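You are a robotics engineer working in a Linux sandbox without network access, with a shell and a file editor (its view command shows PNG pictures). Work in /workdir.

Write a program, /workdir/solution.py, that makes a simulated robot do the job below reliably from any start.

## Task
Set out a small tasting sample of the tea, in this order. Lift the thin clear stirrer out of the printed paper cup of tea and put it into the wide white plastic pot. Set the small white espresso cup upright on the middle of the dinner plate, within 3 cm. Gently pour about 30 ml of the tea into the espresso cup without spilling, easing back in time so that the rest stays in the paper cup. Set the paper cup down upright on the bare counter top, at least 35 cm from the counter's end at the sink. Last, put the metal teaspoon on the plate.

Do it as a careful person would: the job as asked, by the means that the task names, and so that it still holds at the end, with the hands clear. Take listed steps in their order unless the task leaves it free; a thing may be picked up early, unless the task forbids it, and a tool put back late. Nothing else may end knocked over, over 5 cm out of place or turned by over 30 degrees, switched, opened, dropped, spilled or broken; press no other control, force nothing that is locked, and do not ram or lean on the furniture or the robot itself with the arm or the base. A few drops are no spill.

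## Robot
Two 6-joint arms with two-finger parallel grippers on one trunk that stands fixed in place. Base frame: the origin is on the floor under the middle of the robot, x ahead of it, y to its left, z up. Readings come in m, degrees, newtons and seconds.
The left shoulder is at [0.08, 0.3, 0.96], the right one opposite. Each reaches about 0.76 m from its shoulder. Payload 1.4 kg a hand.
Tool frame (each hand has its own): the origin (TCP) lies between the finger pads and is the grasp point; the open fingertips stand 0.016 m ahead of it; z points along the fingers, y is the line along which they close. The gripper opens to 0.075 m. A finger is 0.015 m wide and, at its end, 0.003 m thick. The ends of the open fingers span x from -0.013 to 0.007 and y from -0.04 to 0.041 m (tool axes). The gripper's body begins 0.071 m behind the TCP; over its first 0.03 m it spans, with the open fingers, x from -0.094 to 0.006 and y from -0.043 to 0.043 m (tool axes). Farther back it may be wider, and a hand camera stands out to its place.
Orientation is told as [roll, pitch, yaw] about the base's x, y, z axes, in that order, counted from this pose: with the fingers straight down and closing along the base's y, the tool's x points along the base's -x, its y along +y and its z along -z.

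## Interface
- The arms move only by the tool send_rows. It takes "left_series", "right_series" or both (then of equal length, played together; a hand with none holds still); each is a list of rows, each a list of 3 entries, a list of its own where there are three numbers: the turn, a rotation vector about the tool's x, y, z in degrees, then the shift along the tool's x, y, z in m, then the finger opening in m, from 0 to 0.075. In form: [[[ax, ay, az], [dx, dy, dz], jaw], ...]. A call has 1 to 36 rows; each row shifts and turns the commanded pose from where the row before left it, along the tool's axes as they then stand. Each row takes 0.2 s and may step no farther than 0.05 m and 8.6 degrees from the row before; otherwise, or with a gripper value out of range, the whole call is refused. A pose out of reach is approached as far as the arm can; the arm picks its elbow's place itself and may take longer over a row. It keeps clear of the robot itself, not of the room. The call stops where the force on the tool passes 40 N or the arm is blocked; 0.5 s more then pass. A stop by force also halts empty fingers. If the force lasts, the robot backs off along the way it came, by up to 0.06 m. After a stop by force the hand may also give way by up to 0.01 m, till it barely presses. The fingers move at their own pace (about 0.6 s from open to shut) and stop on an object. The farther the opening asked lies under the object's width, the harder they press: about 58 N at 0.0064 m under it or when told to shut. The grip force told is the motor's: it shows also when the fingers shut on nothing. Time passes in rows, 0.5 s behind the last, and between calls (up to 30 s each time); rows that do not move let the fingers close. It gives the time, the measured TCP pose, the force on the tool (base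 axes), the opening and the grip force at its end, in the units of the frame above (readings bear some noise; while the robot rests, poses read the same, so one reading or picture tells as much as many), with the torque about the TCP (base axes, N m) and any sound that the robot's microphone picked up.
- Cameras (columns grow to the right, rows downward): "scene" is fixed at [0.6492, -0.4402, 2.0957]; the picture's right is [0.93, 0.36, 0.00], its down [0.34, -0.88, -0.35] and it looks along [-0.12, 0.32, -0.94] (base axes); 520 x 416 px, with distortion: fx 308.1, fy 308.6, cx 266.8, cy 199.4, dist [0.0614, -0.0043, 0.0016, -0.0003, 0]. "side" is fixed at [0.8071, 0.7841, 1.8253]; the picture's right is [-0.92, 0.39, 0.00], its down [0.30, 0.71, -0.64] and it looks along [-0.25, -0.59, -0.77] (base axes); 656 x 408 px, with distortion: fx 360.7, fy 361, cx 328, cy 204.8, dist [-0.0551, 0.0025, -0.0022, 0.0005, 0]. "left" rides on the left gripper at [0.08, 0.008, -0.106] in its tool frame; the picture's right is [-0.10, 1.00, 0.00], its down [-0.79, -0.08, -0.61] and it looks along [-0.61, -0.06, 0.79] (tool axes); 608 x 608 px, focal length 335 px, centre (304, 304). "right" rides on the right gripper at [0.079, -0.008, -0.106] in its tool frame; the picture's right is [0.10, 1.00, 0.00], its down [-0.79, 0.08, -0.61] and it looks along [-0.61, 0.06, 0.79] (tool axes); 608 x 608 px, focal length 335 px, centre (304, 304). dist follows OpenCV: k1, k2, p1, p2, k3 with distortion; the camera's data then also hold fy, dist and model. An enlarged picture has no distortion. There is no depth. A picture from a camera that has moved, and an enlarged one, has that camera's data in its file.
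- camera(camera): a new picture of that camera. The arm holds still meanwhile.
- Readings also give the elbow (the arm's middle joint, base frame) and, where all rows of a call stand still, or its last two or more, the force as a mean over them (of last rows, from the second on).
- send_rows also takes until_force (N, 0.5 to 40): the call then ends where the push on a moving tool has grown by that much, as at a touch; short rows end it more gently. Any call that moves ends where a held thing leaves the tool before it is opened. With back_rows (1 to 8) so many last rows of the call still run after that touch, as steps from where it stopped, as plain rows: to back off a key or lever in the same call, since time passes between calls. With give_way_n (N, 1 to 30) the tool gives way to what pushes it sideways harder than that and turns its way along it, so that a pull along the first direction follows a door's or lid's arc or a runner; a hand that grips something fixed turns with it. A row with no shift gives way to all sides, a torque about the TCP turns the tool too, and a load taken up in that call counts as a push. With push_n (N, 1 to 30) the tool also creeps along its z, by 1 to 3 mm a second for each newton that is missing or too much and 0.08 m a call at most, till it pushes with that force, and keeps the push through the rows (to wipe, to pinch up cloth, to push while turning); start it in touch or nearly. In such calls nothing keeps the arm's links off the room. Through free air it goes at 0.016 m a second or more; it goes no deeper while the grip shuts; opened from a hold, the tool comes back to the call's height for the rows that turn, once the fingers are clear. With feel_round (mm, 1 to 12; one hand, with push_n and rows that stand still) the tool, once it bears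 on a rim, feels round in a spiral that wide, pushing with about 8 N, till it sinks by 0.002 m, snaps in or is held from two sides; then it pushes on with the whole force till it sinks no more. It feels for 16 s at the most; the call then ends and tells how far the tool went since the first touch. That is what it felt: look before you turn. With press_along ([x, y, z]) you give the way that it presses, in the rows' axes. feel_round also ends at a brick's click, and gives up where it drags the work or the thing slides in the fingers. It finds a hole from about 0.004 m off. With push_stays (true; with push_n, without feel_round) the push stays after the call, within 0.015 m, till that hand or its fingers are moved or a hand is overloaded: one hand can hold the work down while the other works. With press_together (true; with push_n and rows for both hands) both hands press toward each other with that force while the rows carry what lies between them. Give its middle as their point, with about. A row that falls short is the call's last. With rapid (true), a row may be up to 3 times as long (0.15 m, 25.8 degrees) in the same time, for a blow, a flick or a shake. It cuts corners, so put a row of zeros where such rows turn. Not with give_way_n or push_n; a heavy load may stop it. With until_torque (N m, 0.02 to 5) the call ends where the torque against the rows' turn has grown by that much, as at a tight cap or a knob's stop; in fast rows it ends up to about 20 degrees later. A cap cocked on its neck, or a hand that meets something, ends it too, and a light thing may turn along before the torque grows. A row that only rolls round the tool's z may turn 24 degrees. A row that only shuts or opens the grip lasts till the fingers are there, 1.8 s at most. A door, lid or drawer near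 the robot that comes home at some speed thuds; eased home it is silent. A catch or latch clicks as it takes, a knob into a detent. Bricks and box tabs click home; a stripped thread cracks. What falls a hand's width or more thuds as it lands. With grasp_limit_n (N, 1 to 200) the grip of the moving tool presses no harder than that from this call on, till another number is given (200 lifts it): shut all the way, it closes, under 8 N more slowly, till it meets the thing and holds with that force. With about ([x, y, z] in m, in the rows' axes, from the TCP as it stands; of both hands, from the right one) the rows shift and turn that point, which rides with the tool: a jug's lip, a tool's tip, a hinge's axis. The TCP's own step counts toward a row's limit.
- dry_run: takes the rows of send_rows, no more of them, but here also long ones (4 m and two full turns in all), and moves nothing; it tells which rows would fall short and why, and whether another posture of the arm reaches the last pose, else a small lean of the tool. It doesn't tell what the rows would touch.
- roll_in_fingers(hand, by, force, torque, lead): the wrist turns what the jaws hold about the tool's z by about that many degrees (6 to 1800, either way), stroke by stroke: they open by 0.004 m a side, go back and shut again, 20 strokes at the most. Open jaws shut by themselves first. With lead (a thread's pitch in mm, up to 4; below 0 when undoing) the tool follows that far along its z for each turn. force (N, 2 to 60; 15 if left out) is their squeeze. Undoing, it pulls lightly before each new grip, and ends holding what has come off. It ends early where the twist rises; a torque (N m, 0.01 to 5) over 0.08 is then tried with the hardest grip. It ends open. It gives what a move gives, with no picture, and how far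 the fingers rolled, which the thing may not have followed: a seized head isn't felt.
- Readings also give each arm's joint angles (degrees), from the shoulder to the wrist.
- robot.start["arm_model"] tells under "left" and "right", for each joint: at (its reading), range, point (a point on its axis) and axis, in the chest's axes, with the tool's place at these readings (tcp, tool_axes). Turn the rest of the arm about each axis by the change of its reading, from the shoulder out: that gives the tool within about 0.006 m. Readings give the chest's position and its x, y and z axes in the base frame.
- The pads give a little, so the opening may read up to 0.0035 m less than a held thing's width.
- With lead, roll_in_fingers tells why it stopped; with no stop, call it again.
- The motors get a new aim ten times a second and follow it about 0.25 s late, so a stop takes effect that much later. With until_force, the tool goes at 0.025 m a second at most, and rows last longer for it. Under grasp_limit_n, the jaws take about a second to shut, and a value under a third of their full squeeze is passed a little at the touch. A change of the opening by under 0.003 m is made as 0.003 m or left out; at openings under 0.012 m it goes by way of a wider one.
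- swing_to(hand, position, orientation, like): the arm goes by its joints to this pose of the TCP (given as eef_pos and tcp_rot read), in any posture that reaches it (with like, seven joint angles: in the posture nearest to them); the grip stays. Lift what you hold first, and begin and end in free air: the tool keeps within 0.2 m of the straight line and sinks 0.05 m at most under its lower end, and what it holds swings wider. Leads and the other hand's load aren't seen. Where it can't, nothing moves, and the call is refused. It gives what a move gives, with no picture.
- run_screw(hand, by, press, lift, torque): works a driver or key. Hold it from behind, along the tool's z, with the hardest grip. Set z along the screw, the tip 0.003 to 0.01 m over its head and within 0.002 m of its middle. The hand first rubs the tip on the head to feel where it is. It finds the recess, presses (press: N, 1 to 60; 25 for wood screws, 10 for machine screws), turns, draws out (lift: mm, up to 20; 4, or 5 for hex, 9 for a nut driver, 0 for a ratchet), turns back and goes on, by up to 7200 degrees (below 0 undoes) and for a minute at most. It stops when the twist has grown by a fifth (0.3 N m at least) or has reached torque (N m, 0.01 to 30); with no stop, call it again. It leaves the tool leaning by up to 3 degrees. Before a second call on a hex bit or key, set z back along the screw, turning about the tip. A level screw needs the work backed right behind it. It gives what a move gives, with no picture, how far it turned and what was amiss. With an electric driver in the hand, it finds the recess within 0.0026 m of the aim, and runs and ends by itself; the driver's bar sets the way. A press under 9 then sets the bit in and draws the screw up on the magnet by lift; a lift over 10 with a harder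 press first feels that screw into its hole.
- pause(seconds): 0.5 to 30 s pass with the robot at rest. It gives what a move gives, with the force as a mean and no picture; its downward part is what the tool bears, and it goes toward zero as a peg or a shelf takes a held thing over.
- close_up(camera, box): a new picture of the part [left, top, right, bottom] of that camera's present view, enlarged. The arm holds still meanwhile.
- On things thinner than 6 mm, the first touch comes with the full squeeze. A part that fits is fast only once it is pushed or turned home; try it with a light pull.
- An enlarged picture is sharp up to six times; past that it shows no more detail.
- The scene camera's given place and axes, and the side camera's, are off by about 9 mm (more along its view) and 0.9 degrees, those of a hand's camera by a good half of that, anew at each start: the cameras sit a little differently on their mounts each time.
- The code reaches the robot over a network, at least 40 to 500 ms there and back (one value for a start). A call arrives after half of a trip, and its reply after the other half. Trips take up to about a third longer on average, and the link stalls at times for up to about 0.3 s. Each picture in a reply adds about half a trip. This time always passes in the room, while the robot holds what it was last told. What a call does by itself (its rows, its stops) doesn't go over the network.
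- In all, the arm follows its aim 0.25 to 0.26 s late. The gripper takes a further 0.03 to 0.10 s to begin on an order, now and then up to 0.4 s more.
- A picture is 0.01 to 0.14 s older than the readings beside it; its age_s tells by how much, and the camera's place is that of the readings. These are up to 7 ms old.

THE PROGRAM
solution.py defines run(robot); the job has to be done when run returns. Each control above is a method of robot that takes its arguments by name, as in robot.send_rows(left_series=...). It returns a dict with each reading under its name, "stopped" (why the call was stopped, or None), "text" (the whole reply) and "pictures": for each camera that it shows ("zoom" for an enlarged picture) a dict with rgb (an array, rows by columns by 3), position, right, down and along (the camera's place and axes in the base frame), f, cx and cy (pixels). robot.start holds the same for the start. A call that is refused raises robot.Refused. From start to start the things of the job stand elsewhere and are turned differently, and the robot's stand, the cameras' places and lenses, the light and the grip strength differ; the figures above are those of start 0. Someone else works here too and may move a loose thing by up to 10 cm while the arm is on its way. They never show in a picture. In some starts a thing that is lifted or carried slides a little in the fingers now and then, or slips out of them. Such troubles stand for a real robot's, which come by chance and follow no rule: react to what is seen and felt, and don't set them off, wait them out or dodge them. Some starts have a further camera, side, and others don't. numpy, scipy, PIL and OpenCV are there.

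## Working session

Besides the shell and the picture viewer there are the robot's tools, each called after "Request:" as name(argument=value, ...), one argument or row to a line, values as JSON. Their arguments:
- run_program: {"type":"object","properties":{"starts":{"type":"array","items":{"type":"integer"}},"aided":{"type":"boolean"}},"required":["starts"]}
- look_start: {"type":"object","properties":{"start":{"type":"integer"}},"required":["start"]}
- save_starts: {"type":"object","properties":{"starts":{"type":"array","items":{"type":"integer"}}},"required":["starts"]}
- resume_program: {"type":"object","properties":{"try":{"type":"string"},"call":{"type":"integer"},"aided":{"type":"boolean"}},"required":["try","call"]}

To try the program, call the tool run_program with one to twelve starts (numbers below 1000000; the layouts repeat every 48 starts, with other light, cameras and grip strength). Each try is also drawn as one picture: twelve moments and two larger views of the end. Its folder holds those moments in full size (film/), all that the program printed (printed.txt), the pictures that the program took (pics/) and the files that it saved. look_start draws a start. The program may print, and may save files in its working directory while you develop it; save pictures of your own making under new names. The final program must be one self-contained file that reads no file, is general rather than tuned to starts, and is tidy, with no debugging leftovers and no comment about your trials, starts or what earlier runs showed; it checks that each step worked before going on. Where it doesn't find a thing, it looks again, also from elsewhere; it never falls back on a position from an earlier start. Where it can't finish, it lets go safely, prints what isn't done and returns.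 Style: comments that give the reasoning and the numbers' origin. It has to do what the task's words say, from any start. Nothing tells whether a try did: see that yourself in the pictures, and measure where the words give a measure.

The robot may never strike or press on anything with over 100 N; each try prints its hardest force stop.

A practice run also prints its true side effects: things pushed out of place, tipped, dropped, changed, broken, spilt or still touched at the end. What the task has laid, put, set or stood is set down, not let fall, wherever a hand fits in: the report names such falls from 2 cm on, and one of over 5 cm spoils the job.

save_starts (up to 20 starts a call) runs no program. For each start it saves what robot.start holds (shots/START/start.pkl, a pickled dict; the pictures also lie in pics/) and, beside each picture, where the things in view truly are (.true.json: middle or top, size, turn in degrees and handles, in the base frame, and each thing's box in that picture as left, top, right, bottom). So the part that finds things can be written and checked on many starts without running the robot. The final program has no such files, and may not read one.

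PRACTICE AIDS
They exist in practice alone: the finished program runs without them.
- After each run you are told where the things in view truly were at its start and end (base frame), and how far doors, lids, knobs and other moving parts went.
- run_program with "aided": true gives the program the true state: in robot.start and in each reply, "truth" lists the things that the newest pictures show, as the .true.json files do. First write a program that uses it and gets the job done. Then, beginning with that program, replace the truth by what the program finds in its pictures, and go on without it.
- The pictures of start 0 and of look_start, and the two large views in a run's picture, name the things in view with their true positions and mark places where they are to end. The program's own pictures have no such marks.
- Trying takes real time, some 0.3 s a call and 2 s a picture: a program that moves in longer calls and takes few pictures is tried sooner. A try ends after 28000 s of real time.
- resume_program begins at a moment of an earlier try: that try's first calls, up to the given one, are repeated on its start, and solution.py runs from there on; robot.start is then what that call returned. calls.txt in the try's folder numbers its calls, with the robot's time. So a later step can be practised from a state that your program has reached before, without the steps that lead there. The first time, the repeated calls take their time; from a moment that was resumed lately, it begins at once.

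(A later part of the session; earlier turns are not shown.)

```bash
        """Tilts to the angle at which the cup holds the wanted amount less, waits, and eases back.
        The survey then reads the level in the espresso cup; a short sample is topped up."""
        cup = self.cup
        self.need(self.plate, self.espresso, cup)
        self.park_load(keep=cup)
        tea = self.tea or cup.holds(0.75 * cup.height)   # unseen, take it for well filled and go by top-ups
        onset, final = cup.tilt_that_leaves(tea), cup.tilt_that_leaves(max(tea - SAMPLE + self.sample, 5))
        # The stream misses the lower finger by 20 mm at 65 degrees from straight ahead; nearer
        # the front needs steeper fingers, which reach less far.
        toward, lip = combinations(np.arange(0, 360, 7.5), np.outer([1, -1], [55, 60, 65, 70, 75, 80]).ravel())
        poses = self.pouring(np.array([0, onset / 2, onset - 7, final + 2]), toward[:, None], lip[:, None])

        def weigh(arm, grips):
            tools = poses[:, None] @ np.linalg.inv(grips)[:, None]
            return self.strain(arm, tools, cup.shut, cup, grips[:, None], cup) + ((np.abs(lip[:, None]) - 55) / 28) ** 2

        if not self.holder(cup):
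            cost, *plan = self.best_grasp(cup, weigh, RISE)
            self.note("plan", plan[0], None, None, cup, cost, plan[1])  # DEBUG
            self.take(cup, *plan, RISE)
        arm = self.holder(cup)
        cost = weigh(arm, arm.grip[None])[:, 0]
        if not np.isfinite(cost).any():
            self.park_load()
            raise Trouble("the paper cup cannot be tilted as it is held")
        way = toward[cost.argmin()], lip[cost.argmin()]

        def tools(*tilts):
            return self.pouring(tilts, *way) @ np.linalg.inv(arm.grip)

        def tilt_now():
            return tilt_of(arm.pose @ arm.grip)

        def tip(to, spin):
            arm.go(np.concatenate([arm.pose[None], tools(*np.linspace(tilt_now(), to, 6)[1:])]), 0.08, spin, spin < 5)

        self.note("pour", arm, None, None, cup, (tea, onset, final, *way, cost.min()), None)  # DEBUG
        self.travel(arm, tools(0)[0])
        self.aim(arm, self.plate, self.espresso)
        try:
            tip(onset - 7, 14)
            self.aim(arm, self.plate, self.espresso)
            arm.settle(tools(onset - 7)[0], 0.003, 2)
            # Each degree is worth 4 ml and cannot be taken back, so the last ones follow a fresh look.
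            for to in (onset + 1, final - 1.5, final, final):
                if to - tilt_now() > 0.35:
                    tip(to, 2.5)
                    self.aim(arm, self.plate)
                    self.tea = min(tea, cup.holds(cup.height, tilt_now()))
                    self.note("tilt", arm, None, None, cup, (to, tilt_now(), self.tea), None)  # DEBUG
            self.call("pause", seconds=2.0)   # the last drops
        finally:
            if arm.holding():
                tip(min(tilt_now(), onset - 10), 10)
                tip(0, 18)

    def cup_poses(self, arm):
        """On bare counter with its whole rim 40 cm from the end, out of the way of the spoon's trip."""
        spots, crowded = self.bare_spots(0.045)
        far = spots[:, 1] - self.cup.radius > self.end + 0.39
        spots, costs = spots[far], crowded[far] + np.linalg.norm(spots[far] - arm.pose[:3, 3], axis=1)
        lane = self.plate.place - np.arange(0.1, 0.35, 0.05)[:, None] * heading(arm.azimuth_of(self.plate.place))
        lane = np.vstack([lane] + [self.spoon.place] * self.spoon.seen)
        costs += 8 * np.maximum(0.16 - np.linalg.norm(spots[:, None] - lane, axis=-1).min(1), 0)
        k, aside = combinations(np.arange(len(spots)), [-25, 0, 25])
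        k = k.astype(int)
        return rigid(about(2, arm.azimuth_of(spots[k]) + aside), spots[k]), costs[k]

    def move_cup(self):
        self.need(self.cup)
        self.park_load(keep=self.cup)
        if not self.holder(self.cup):
            def weigh(arm, grips):
                return self.placing(self.cup, *self.cup_poses(arm), RISE)(arm, grips)

            self.take(self.cup, *self.best_grasp(self.cup, weigh, RISE)[1:], RISE)
        self.park_load()

    def move_spoon(self):
        """Beside the espresso cup, wholly inside the plate's edge, with its ends on the slope of the border."""
        angle, beside, along = combinations(np.arange(0, 360, 7.5), [-0.07, -0.062, -0.055, 0.055, 0.062, 0.07],
                                            [-0.015, 0, 0.015])
        poses = rigid(about(2, angle), self.plate.place + beside[:, None] * heading(angle + 90) + along[:, None] * heading(angle))
        hulls = carry(poses, self.spoon.hull)
        poses = shifted(poses, (self.plate.surface(hulls) - hulls[..., 2]).max(1)[:, None] * UP)
        out = np.linalg.norm((hulls - self.plate.place)[..., :2], axis=-1).max(1)
        posts = np.array(self.espresso.posts())
        gap = (np.linalg.norm(hulls[:, :, None, :2] - posts[:, :2], axis=-1) - posts[:, 2]).min((1, 2))
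        fits = (gap > 0.008) & (out < self.plate.radius - 0.005)
        costs = np.exp(-gap / 0.008) + 15 * (out - 0.09)
        self.move(self.spoon, poses[fits], costs[fits], self.plate, self.espresso)


def run(robot):
    job = Job(robot)
    try:
        job.work()
    except (Trouble, robot.Refused) as trouble:
        print(f"Giving up: {trouble}.")
        for wind_up in (job.recover, job.park_load, job.survey):
            try:
                wind_up()
            except (Trouble, robot.Refused) as trouble:
                print(f"While letting go: {trouble}.")
    for name, _ in job.undone():
        print(f"Not done: {name}.")
    if not job.undone():
        print(f"All done; the sample reads {job.sample:.0f} ml.")
E
sed -i 's/^        self.load = None           # the thing held,/        self.exit = None           # how far back and up it has to go to be clear of a thing\n&/' src/c_arm.py
cat > src/z_debug.py <<'E'


import pickle, time, traceback
_call = Cell.call
LOG = []
T0 = time.time()
def call(s, name, **kw):
    r = _call(s, name, **kw)
    tag = getattr(s, 'stage', 'start')
    LOG.append((name, {k: v for k, v in kw.items() if 'series' not in k}, {k: v for k, v in r.items() if k != 'text'} if name != 'send_rows' else {'text': r['text']}, {k: v for k, v in s.readings.items() if k not in ('pictures', 'text')}, tag))
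    if name == 'send_rows':
        h = 'right' if 'right_series' in kw else 'left'; a = s.arms[h == 'left']
        out('%d t=%.1f' % (len(LOG) - 1, r['time_s']), h[0], len(kw[h + '_series']), a.pose[:3, 3].round(4), r[h + '_tcp_rot'], 'F', r[h + '_contact_force'], 'w', r[h + '_gripper_width'], r[h + '_gripper_force'],
            *[l for l in r['text'].split('\n') if l and not l.startswith(('left_', 'right_', 'chest', 'time')) and 'joints allow' not in l], r['stopped'] or '')
    return r
LINES = []
def out(*a): LINES.append(' '.join(map(str, a)))
def both(*a): out(*a); _print(*a)
_print = print
print = both
def note(s, kind, arm, view, outline, thing, share, T):
    n = len(LOG) - 1
    if view is not None and outline is not None:
        im = view.rgb[:, :, ::-1].astype(np.uint8).copy(); im[view.clear < .5] //= 2
        for u in view.project(outline[0]): cv2.circle(im, (int(u[0] * 16), int(u[1] * 16)), 12, (0, 255, 0), -1, cv2.LINE_AA, 4)
        cv2.imwrite('dbg_%03d_%s_%s.jpg' % (n, kind, thing.name.split()[0]), im)
    if kind == 'sight':
        r = arm.reading(); out('  %d sight' % n, thing.name, round(share, 2), 'offset', ((T[:3, 3] - r[:3, 3]) * 1000).round(1), 'twist', np.degrees(rotvec_of(r[:3, :3].T @ T[:3, :3])).round(1))
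    elif kind == 'grip': out('  %d grip' % n, thing.name, round(share, 2), (T[:3, 3] * 1000).round(1), np.degrees(rotvec_of(T[:3, :3])).round(1))
    elif kind in ('examine', 'peak'):
        out('  %d' % n, kind, thing.name, round(float(share), 2), T[:3, 3].round(4), bearing(T[:3, 0]).round())
        if kind == 'peak' and thing.name == 'teaspoon': cv2.imwrite('chart_%03d.png' % n, view.rgb[:, :, ::-1])
    elif kind == 'stirrer': out('  %d stirrer in' % n, thing.name, round(float(share), 2), 'lean', bearing(T[:3, 2]).round(), tilt_of(T).round())
    elif kind == 'plan':
        if T is not None: out('  plan', thing.name, arm.side, round(share, 2), 'az', bearing(T[:3, 2]).round(), 'pitch', (tilt_of(T) - 90).round())
    elif kind == 'map': out('  map tea', s.tea and round(s.tea, 1), 'sample', round(s.sample, 1), 'handle', s.espresso.pose is not None and bearing(s.espresso.pose[:3, 0]).round(), 'front/end %.3f %.3f' % (s.front, s.end), 'real %.0f' % (time.time() - T0))
    else: out('  ' + kind, np.round(share, 2))
Cell.call, Cell.note = call, note
_run = run
def run(robot):
    try: _run(robot)
    except Exception: both(traceback.format_exc())
    finally:
        open('trace.txt', 'w').write('\n'.join(LINES) + '\n')
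        for e in LOG:
            for p in e[2].get('pictures', {}).values(): p['rgb'] = cv2.imencode('.png', p['rgb'])[1]
        pickle.dump(LOG, open('log.pkl', 'wb'))
E
cat > build.py <<'E'
import glob,sys
final=len(sys.argv)>1 and sys.argv[1]=='final'
s=''.join(open(f).read() for f in sorted(glob.glob('src/[a-g]_*.py')))
if final: s=''.join(l for l in s.splitlines(True) if '# DEBUG' not in l)
else: s+=open('src/z_debug.py').read()
open('solution.py','w').write(s); print(len(s.splitlines()),'lines')
E
python build.py; cat fake.py
```

```text
1663 lines
"""kinematic stand-in for the robot: catches exceptions and infeasible poses without pictures"""
import numpy as np, copy
from tools import *
class Fake:
    class Refused(Exception): pass
    def __init__(s,start):
        s.start=load(start); s.r={k:v for k,v in s.start.items() if k!='pictures'}; s.r['text']=''; s.rows=0; s.calls=0
    def send_rows(s,**kw):
        for h in ('left','right'):
            if h+'_series' not in kw: continue
            p,R=pose(s.r,h); rows=kw[h+'_series']; assert 1<=len(rows)<=36
            for a,d,j in rows:
                if np.linalg.norm(a)>8.6 or np.linalg.norm(d)>.05 or not 0<=j<=.075: raise s.Refused(str((a,d,j)))
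                p=p+R@d; R=R@Rot.from_rotvec(a,degrees=True).as_matrix()
            s.r=dict(s.r); s.r[h+'_eef_pos']=p.round(5).tolist(); s.r[h+'_tcp_rot']=Rot.from_matrix(R@R0).as_euler('xyz',degrees=True).round(3).tolist(); s.r[h+'_gripper_width']=j
        s.r['time_s']+=.2*len(rows)+.8; s.calls+=1
        return s.r
    def pause(s,seconds): return s.r
    def camera(s,camera): return {'pictures':{camera:s.start['pictures'][camera]},'stopped':None,'text':''}
    def close_up(s,camera,box): return {'pictures':{'zoom':s.start['pictures'][camera]},'stopped':None,'text':''}
```

```bash
cd /workdir && ls && wc -l src/*.py && cat build.py && cat src/a_vision.py
```

```text
build.py
bundle.py
fake.py
old_vision.py
pics
runs
shots
solution.py
src
start0
t.py
t2.py
tools.py
   248 src/a_vision.py
   212 src/b_things.py
   355 src/c_arm.py
   191 src/d_survey.py
   239 src/e_plan.py
   371 src/f_job.py
    42 src/p2.py
    96 src/p3.py
    60 src/probe_base.py
     1 src/truthtab.py
    47 src/z_debug.py
  1862 total
import glob,sys
final=len(sys.argv)>1 and sys.argv[1]=='final'
s=''.join(open(f).read() for f in sorted(glob.glob('src/[a-g]_*.py')))
if final: s=''.join(l for l in s.splitlines(True) if '# DEBUG' not in l)
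else: s+=open('src/z_debug.py').read()
open('solution.py','w').write(s); print(len(s.splitlines()),'lines')
import copy

import cv2
import numpy as np
from scipy.spatial.transform import Rotation

# ---------------------------------------------------------------------------- geometry
# Lengths are in metres, angles in degrees. A pose is a 4 x 4 matrix; most functions
# also take stacks of them, so that thousands of candidates are weighed at once.

UP = np.array([0.0, 0.0, 1.0])
COUNTER = 0.85                              # height of the counter top over the floor
FINGERS_DOWN = np.diag([-1.0, 1.0, -1.0])   # the tool's axes at roll = pitch = yaw = 0


class Trouble(Exception):
    """A step went wrong in a way that a fresh look and another attempt may mend."""


def unit(v):
    return v / np.linalg.norm(v, axis=-1, keepdims=True)


def turn(rotvec):
    """Rotation matrices from rotation vectors in radians."""
    rotvec = np.asarray(rotvec, float)
    return Rotation.from_rotvec(rotvec.reshape(-1, 3)).as_matrix().reshape(rotvec.shape + (3,))


def rotvec_of(matrix):
    return Rotation.from_matrix(matrix.reshape(-1, 3, 3)).as_rotvec().reshape(matrix.shape[:-1])


def about(axis, degrees):
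    """Rotation matrices about the x (0), y (1) or z (2) axis."""
    return turn(np.radians(degrees)[..., None] * np.eye(3)[axis])


def heading(degrees):
    a = np.radians(degrees)
    return np.stack([np.cos(a), np.sin(a), 0 * a], -1)


def bearing(v):
    return np.degrees(np.arctan2(v[..., 1], v[..., 0]))


def wrap(degrees):
    return (degrees + 180) % 360 - 180


def rigid(rotation=np.eye(3), place=np.zeros(3)):
    place = np.asarray(place, float)
    pose = np.zeros(np.broadcast_shapes(rotation.shape[:-2], place.shape[:-1]) + (4, 4))
    pose[..., :3, :3], pose[..., :3, 3], pose[..., 3, 3] = rotation, place, 1
    return pose


def shifted(pose, by):
    return rigid(pose[..., :3, :3], pose[..., :3, 3] + by)


def carry(pose, points):
    """Points (n x 3) of a pose's own frame in the frame that the pose is told in."""
    return points @ np.swapaxes(pose[..., :3, :3], -1, -2) + pose[..., None, :3, 3]


def pointing(azimuth, pitch):
    """Tool axes with the fingers `pitch` under the horizontal and closing level."""
    return about(2, azimuth) @ about(1, np.asarray(pitch) - 90.0) @ FINGERS_DOWN


def tilt_of(pose):
    return np.degrees(np.arccos(np.clip(pose[..., 2, 2], -1, 1)))


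def combinations(*choices):
    """Every combination of the choices, as one flat array for each."""
    return [g.ravel() for g in np.meshgrid(*[np.asarray(c, float) for c in choices], indexing="ij")]


# ---------------------------------------------------------------------------- pictures

class View:
    """A picture with its camera. `clear` is zero where the picture is not to be used."""

    def __init__(self, picture):
        self.rgb = picture["rgb"]
        self.size = np.array(self.rgb.shape[1::-1])
        self.eye = np.asarray(picture["position"], float)
        self.axes = np.array([picture["right"], picture["down"], picture["along"]], float)
        self.focal = np.array([picture["f"], picture.get("fy", picture["f"])], float)
        self.centre = np.array([picture["cx"], picture["cy"]], float) - 0.5   # to pixel indices
        self.dist = picture.get("dist")
        lab = cv2.cvtColor(self.rgb.astype(np.float32) / 255, cv2.COLOR_RGB2Lab)
        self.lab = cv2.GaussianBlur(lab, (0, 0), 0.8)
        self.clear = np.ones(self.rgb.shape[:2], np.float32)

    def moved(self, pose):
        """The same picture with its camera told in another frame."""
        other = copy.copy(self)
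        other.eye = pose[:3, :3] @ self.eye + pose[:3, 3]
        other.axes = self.axes @ pose[:3, :3].T
        return other

    def project(self, points):
        c = (points - self.eye) @ self.axes.T
        xy = np.clip(c[..., :2] / np.maximum(c[..., 2:], 1e-4), -3, 3)
        if self.dist is not None:
            k1, k2, p1, p2, k3 = self.dist
            x, y = xy[..., 0], xy[..., 1]
            r2 = np.minimum(x * x + y * y, 2)
            k = 1 + r2 * (k1 + r2 * (k2 + r2 * k3))
            xy = np.stack([x * k + 2 * p1 * x * y + p2 * (r2 + 2 * x * x),
                           y * k + 2 * p2 * x * y + p1 * (r2 + 2 * y * y)], -1)
        return xy * self.focal + self.centre

    def on_level(self, px, height):
        """Where the rays through these pixels of an undistorted picture meet a level plane."""
        rays = np.insert((px - self.centre) / self.focal, 2, 1, axis=-1) @ self.axes
        return self.eye + rays * (height - self.eye[2]) / rays[..., 2:]

    def without(self, *hulls, rim=3):
        """The same picture with the convex hull of each point set, plus `rim` pixels, masked."""
        other = copy.copy(self)
        other.clear = self.clear.copy()
        for points in hulls:
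            points = points[(points - self.eye) @ self.axes[2] > 0.01]
            if len(points) > 2:
                hull = cv2.convexHull(self.project(points).round().astype(np.int32))
                cv2.fillConvexPoly(other.clear, hull, 0)
                cv2.polylines(other.clear, [hull], True, 0, 2 * rim + 1)
        return other


def sample(image, px):
    """Bilinear values of the image at pixel places (... x n x 2); zero outside it."""
    rows = px.reshape(-1, px.shape[-2], 2).astype(np.float32)
    step = 30000   # cv2.remap takes under 32768 rows
    out = [cv2.remap(image, rows[k:k + step], None, cv2.INTER_LINEAR) for k in range(0, len(rows), step)]
    return np.concatenate(out).reshape(px.shape[:-1] + image.shape[2:])


# An outline is a pair of arrays: points, and the direction of the edge at each of them.

def join(outlines):
    return tuple(np.concatenate(part) for part in zip(*outlines))


def placed(outline, pose):
    return carry(pose, outline[0]), outline[1] @ np.swapaxes(pose[..., :3, :3], -1, -2)


def circle(radius, height, count):
    radial = heading((np.arange(count) + 0.5) * 360 / count)
    return radius * radial + height * UP, np.cross(UP, radial)


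def polyline(corners, counts):
    parts = []
    for a, b, n in zip(corners[:-1], corners[1:], counts):
        share = (np.arange(n)[:, None] + 0.5) / n
        parts.append((a + share * (b - a), unit(b - a) + 0 * share))
    return join(parts)


def band(line, half_width, eye):
    """The two edges of a thin rod along the outline `line`, as seen from `eye`."""
    points, along = line
    side = half_width * unit(np.cross(along, eye - points))
    return np.concatenate([points + side, points - side], -2), np.concatenate([along, along], -2)


def pixel_normals(view, outline):
    px = view.project(outline[0])
    along = unit(view.project(outline[0] + 1e-4 * outline[1]) - px + 1e-12)
    return px, along[..., ::-1] * [1, -1]


def doubled(v):
    """Directions as doubled angles, so that light-on-dark and dark-on-light edges agree."""
    return np.stack([v[..., 0] ** 2 - v[..., 1] ** 2, 2 * v[..., 0] * v[..., 1]], -1)


def edge_field(view, blur):
    """The edges' doubled directions. Their length saturates at about one Lab unit a pixel,
    so a faint true edge counts like a loud one."""
    lab = cv2.GaussianBlur(view.lab, (0, 0), blur)
    slope = np.stack([cv2.Sobel(lab, -1, dx, 1 - dx, scale=blur / 8) for dx in (1, 0)], -1)
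    return doubled(slope).sum(2) * (view.clear / ((slope ** 2).sum((2, 3)) + 1.0))[..., None]


def agreement(view, field, outline):
    """How well each point of the outline lies on an edge that runs its way (-1 to 1)."""
    px, normal = pixel_normals(view, outline)
    return (sample(field, px) * doubled(normal)).sum(-1)


def edge_match(view, outline, shifts, blur):
    """The mean agreement of the outline when moved by each of the (small) shifts."""
    field, across = edge_field(view, blur), doubled(pixel_normals(view, outline)[1])
    scores = [(sample(field, view.project(outline[0] + part[:, None])) * across).sum(-1).mean(-1)
              for part in np.array_split(shifts, len(shifts) // 4000 + 1)]
    return np.concatenate(scores)


def nearest_edges(view, px, normal, reach):
    """Offset and weight of the likeliest edge within `reach` pixels across each outline point."""
    grid = px[:, None] + np.arange(-reach - 2, reach + 3.0)[:, None] * normal[:, None]
    side = 1.5 * normal[:, None, ::-1] * [1, -1]
    lab = sum(sample(view.lab, grid + k * side) for k in (-1, 0, 1)) / 3
    clear = np.minimum(sample(view.clear, grid + side), sample(view.clear, grid - side)) > 0.99
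    step = np.linalg.norm(lab[:, 2:] - lab[:, :-2], axis=-1) / 2 * (clear[:, 2:] & clear[:, :-2])
    before, here, after = step[:, :-2], step[:, 1:-1], step[:, 2:]
    offsets = np.arange(-reach, reach + 1.0)
    worth = (here > before) * (here >= after) * (before > 0) * (after > 0) * here ** 2 / (here ** 2 + 1)
    best = np.argmax(worth * np.exp(-(offsets / reach) ** 2), axis=1)
    i = np.arange(len(px)), best
    fine = 0.5 * (before[i] - after[i]) / np.minimum(before[i] - 2 * here[i] + after[i], -1e-6)
    seen = clear[:, reach + 2]
    return offsets[best] + np.clip(fine, -0.5, 0.5), worth[i] * seen, seen


def fit(view, outline_at, start, spread, reaches=(6, 4, 3, 2, 2)):
    """Finds the x, expected within about `spread` of zero, that lays outline_at(x) on the edges.

    Returns x, how well each point found its edge (0 to 1) and which points were in sight.
    """
    x, spread = np.array(start, float), np.asarray(spread, float)
    for reach in reaches:
        px, normal = pixel_normals(view, outline_at(x))
        offset, weight, seen = nearest_edges(view, px, normal, reach)
        slope = np.stack([((view.project(outline_at(x + d)[0]) - px) * normal).sum(1)
                          for d in 0.01 * np.diag(spread)], 1) / 0.01
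        z = np.zeros(len(x))
        for _ in range(6):
            # Neighbouring points share their errors, so each counts as a quarter of a one-pixel reading.
            w = 0.25 * weight / (1 + ((offset - slope @ z) / (0.35 * reach)) ** 2) ** 2
            z = np.linalg.solve((slope.T * w) @ slope + np.eye(len(x)), (slope.T * w) @ offset - x / spread)
        x = x + z * spread
    return x, weight * (np.abs(offset - slope @ z) < 1.5), seen


def box_of_shifts(view, across, step, depth=0.0, depth_step=1.0):
    """Shifts on a grid in the camera's axes."""
    side = np.arange(-round(across / step), round(across / step) + 1) * step
    deep = np.arange(-round(depth / depth_step), round(depth / depth_step) + 1) * depth_step
    return np.stack(combinations(side, side, deep), 1) @ view.axes
```

```bash
cd /workdir && cat src/b_things.py
```

```text
# ---------------------------------------------------------------------------- the things
# Shapes were measured in enlarged pictures and agree with the things' overall sizes to 1 mm.
# A thing's own frame has its origin under its middle, z up; `pose` is where it is believed to be.

FINGERTIP = np.array([0.007, 0.0, 0.016])   # the corner that is lowest when the fingers slant down


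class Thing:
    name, pose = "", None
    radius = 0.0      # of the circle that it fills on the counter
    turns = (0.0,)    # the turns about z that a search has to try
    hull = None       # points whose convex hull encloses it
    seen = False      # whether the last look found it

    # How it is handled: the fingers' opening on the way in, the opening asked and the newtons
    # allowed in the grip, the widths that such a grip can read, and how far back and up from the
    # grasp the last straight move begins.
    opening, shut, squeeze, widths, approach = 0.03, 0.0, 20, (-1, 1), (0.0, 0.0)

    @property
    def place(self):
        return self.pose[:3, 3]

    def outline(self, eye):
        """Its edges in its own frame, as seen from `eye` in that frame."""
        raise NotImplementedError

    def edges(self, eye, pose=None):
        """Its edges in the room, as seen from `eye`."""
        pose = self.pose if pose is None else pose
        return placed(self.outline(pose[:3, :3].T @ (eye - pose[:3, 3])), pose)

    def sign(self):
        """Outlines that show from every side and all have to be there, for searching the counter."""
        return [self.outline(UP)]

    def grasps(self):
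        """Tool poses that can take it, its pose in the tool's frame after each, and a cost for each."""
        raise NotImplementedError

    def posts(self):
        """Upright cylinders (x, y, radius, top) that enclose it where it stands."""
        return [(x, y, 0.006, z) for x, y, z in carry(self.pose, self.hull)]


class Vessel(Thing):
    """A round vessel; `profile` lists (outer radius, height) from its foot to its rim."""
    profile, wall, floor = None, 0.0, 0.0
    give = 0.0        # the share by which each newton of grip narrows it

    def __init__(self):
        self.radius, self.height = self.profile[-1]
        heights = np.linspace(0, self.height, 9)
        self.hull = np.vstack([circle(self.inside(z) + self.wall, z, 16)[0] for z in heights])

    def inside(self, height):
        return np.interp(height, self.profile[:, 1], self.profile[:, 0]) - self.wall

    def holds(self, level, tilt=0.0):
        """Millilitres under a level surface that meets the wall's low side at this height."""
        z, step = np.linspace(self.floor, level, 400, retstep=True)
        r = self.inside(z)
        # Each slice is wet beyond a chord, whose distance from the axis shrinks toward the floor.
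        chord = np.clip((self.inside(level) - (level - z) / np.tan(np.radians(tilt) + 1e-9)) / r, -1, 1)
        return 1e6 * step * (r * r * (np.arccos(chord) - chord * np.sqrt(1 - chord ** 2))).sum()

    def tilt_that_leaves(self, millilitres):
        tilts = np.arange(85.0, 0, -1)
        return np.interp(millilitres, [self.holds(self.height, t) for t in tilts], tilts)

    def outline(self, eye):
        steps = np.diff(self.profile, axis=0)
        normals = np.vstack([[0, -1], unit(np.c_[steps[:, 1], -steps[:, 0]]), [0, 1]])
        parts = []
        for k, (r, z) in enumerate(self.profile):
            points, along = circle(r, z, int(r / 0.0005))   # a point every 3 mm
            out = np.cross(along, UP)
            below, above = (((n[0] * out + n[1] * UP) * (eye - points)).sum(1) > 0 for n in normals[k:k + 2])
            if k == len(steps):
                # On the near side the rim shows against the inside, so its inner edge is the clear one.
                points = points - self.wall * out * (below & above)[:, None]
                shows = below | above
            else:
                shows = below != above
                parts += self.flanks(eye, k, normals[k + 1])
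            parts.append((points[shows], along[shows]))
        return join(parts)

    def flanks(self, eye, k, normal):
        """The two lines along which the view grazes the wall between rings k and k + 1."""
        (r0, z0), (r1, z1) = self.profile[k:k + 2]
        cos = (normal[0] * r0 - normal[1] * (eye[2] - z0)) / (normal[0] * np.hypot(*eye[:2]) + 1e-9)
        if abs(cos) >= 1:
            return []
        lines = [np.array([r0 * out + z0 * UP, r1 * out + z1 * UP])
                 for out in heading(bearing(eye) + np.array([1, -1]) * np.degrees(np.arccos(cos)))]
        return [polyline(ends, [int(np.linalg.norm(np.cross(ends[1] - ends[0], unit(eye))) / 0.003) + 1])
                for ends in lines]

    def sign(self):
        return [circle(self.radius, self.height, 72)]

    def shows(self, points, eye):
        """Which points in or over it can be seen from an eye above."""
        at_rim = points + (eye - points) * (self.place[2] + self.height - points[..., 2:]) / (eye - points)[..., 2:]
        through_mouth = np.linalg.norm((at_rim - self.place)[..., :2], axis=-1) < self.inside(self.height) - 0.0015
        return through_mouth | (points[..., 2] > self.place[2] + self.height)

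    def posts(self):
        return [(*self.place[:2], self.radius, self.place[2] + self.height)]


class Pot(Vessel):
    name, profile, wall, floor = "plastic pot", np.array([(0.036, 0), (0.0452, 0.0615)]), 0.0025, 0.003


class PaperCup(Vessel):
    name, profile, wall, floor = "paper cup", np.array([(0.0234, 0), (0.0348, 0.0884)]), 0.0008, 0.003
    give = 0.0097
    # It is 64.5 mm wide at the pads and yields 1.6 N a millimetre, so 56 mm asks for about 11 N.
    opening, shut, widths, approach = 0.075, 0.056, (0.05, 0.068), (0.065, 0.01)

    def grasps(self):
        """From the side, with the fingers flat enough to leave the front of the rim free to pour.
        The flatter grasp is higher up, for the camera under the hand. Its x then points ahead."""
        azimuth, pitch = combinations(np.arange(0, 360, 7.5), [25, 30])
        own = rigid(pointing(0.0, pitch), [-0.006, 0, 0] + np.interp(pitch, [25, 30], [0.057, 0.052])[:, None] * UP)
        return rigid(about(2, azimuth), self.place) @ own, np.linalg.inv(own), 0.3 * (pitch < 30)


class EspressoCup(Vessel):
    """Its handle, 7 mm thick, lies along its own x and reaches 51 mm from the axis."""
    name, wall, floor = "espresso cup", 0.0034, 0.003
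    profile = np.array([(0.0176, 0), (0.0278, 0.0204), (0.0308, 0.0556)])
    handle = polyline(np.array([[0.033, 0, 0.0455], [0.042, 0, 0.0465], [0.0475, 0, 0.039],
                                [0.0455, 0, 0.027], [0.037, 0, 0.02]]), [6, 5, 4, 3])
    opening, widths, approach = 0.075, (0.052, 0.064), (0.045, 0.035)

    def grasps(self):
        """Round its body, with the handle between the fingers or well ahead of their tips."""
        azimuth, pitch = combinations(np.r_[-48:49:6, 156:205:6], [28, 32, 37, 43, 50])
        height = np.interp(pitch, [28, 37], [0.048, 0.04])
        own = rigid(pointing(azimuth, pitch), height[:, None] * UP - 0.004 * heading(azimuth))
        near_finger = np.where(azimuth < 90, azimuth / 48, (azimuth - 180) / 24)
        return self.pose @ own, np.linalg.inv(own), 0.3 * near_finger ** 4 + 0.1 * ((pitch - 38) / 10) ** 2

    def posts(self):
        return super().posts() + [(*(self.place + out * self.pose[:3, 0])[:2], 0.005, self.place[2] + 0.05)
                                  for out in (0.036, 0.046)]


class Plate(Thing):
    name, radius, height = "dinner plate", 0.12, 0.024
    floor = 0.005   # height of its flat middle
    hull = circle(radius, 0.02, 24)[0]

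    def outline(self, eye):
        """Its edge and both sides of the blue line."""
        return join([circle(0.1197, 0.0201, 120), circle(0.1113, 0.0195, 70), circle(0.1073, 0.0191, 70)])

    def surface(self, points, radius=0.0):
        """How high it stands within `radius` of these points: flat out to 72 mm, then a raised border."""
        out = np.linalg.norm((points - self.place)[..., :2], axis=-1)
        out = np.clip(self.radius, out - radius, out + radius)
        return COUNTER + np.interp(out, [0.072, 0.088, 0.12, 0.125], [self.floor, 0.017, 0.023, 0])

    def posts(self):
        return []


class Spoon(Thing):
    """140 mm long with its bowl toward its own x; the handle arches up to the neck."""
    name, radius, turns = "teaspoon", 0.02, np.arange(0, 360, 6.0)
    side = np.array([[-0.07, 0.002, 0.003], [-0.066, 0.0045, 0.003], [-0.045, 0.0045, 0.002],
                     [-0.02, 0.0037, 0.007], [0.0, 0.003, 0.011], [0.022, 0.0023, 0.013]])
    bowl = heading(np.arange(-160, 161, 20.0)) @ [[0.0225, 0, -0.002], [0, 0.0145, 0], [0, 0, 0]] + [0.0475, 0, 0.0095]
    hull = np.vstack([side, side * [1, -1, 1], bowl[::2], [[0.0475, 0, 0.0]]])
    opening, widths, approach = 0.028, (0.001, 0.012), (0.01, 0.04)

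    def sign(self):
        return [join([polyline(self.side * [1, y, 1], [1, 10, 12, 10, 10]) for y in (1, -1)]),
                polyline(self.bowl, [3] * 16)]

    def outline(self, eye):
        return join(self.sign())

    def grasps(self):
        """By the neck, near its balance, from either end, with the fingertips down on the counter."""
        azimuth, pitch = combinations([0, 180], [40, 45, 52, 60, 70, 80])
        axes = pointing(azimuth, pitch)
        own = rigid(axes, [-0.004, 0, 0] - axes @ FINGERTIP - 0.003 * heading(azimuth))
        return self.pose @ own, np.linalg.inv(own), 0.1 * ((pitch - 60) / 20) ** 2


class Stirrer(Thing):
    """A strip 115 x 6 x 2 mm. Its origin is its foot, its z runs along it, its y lies level."""
    name, length = "stirrer", 0.115
    hull = np.linspace(0, length, 13)[:, None] * UP
    squeeze, approach = 15, (0.05, 0.03)
    vessel = None     # what it stands in

    def grasps(self):
        """By its top, over the cup's mouth, about the way that it leans. The pads swing it into their plane."""
        askew, pitch = combinations(np.arange(-45, 46, 7.5), [28, 35, 45])
        axis = self.pose[:3, 2]
        azimuth, pinch = bearing(axis) + askew, self.place + (self.length - 0.003) * axis
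        tools = rigid(pointing(azimuth, pitch), pinch - 0.004 * heading(azimuth))
        axes = about(2, azimuth) @ about(1, np.degrees(np.arctan2(heading(azimuth) @ axis, axis[2])))
        held = rigid(axes, pinch - (self.length - 0.003) * axes[:, :, 2])
        return tools, np.linalg.inv(tools) @ held, 0.6 * (askew / 45) ** 2 + 0.1 * (pitch != 35)
```

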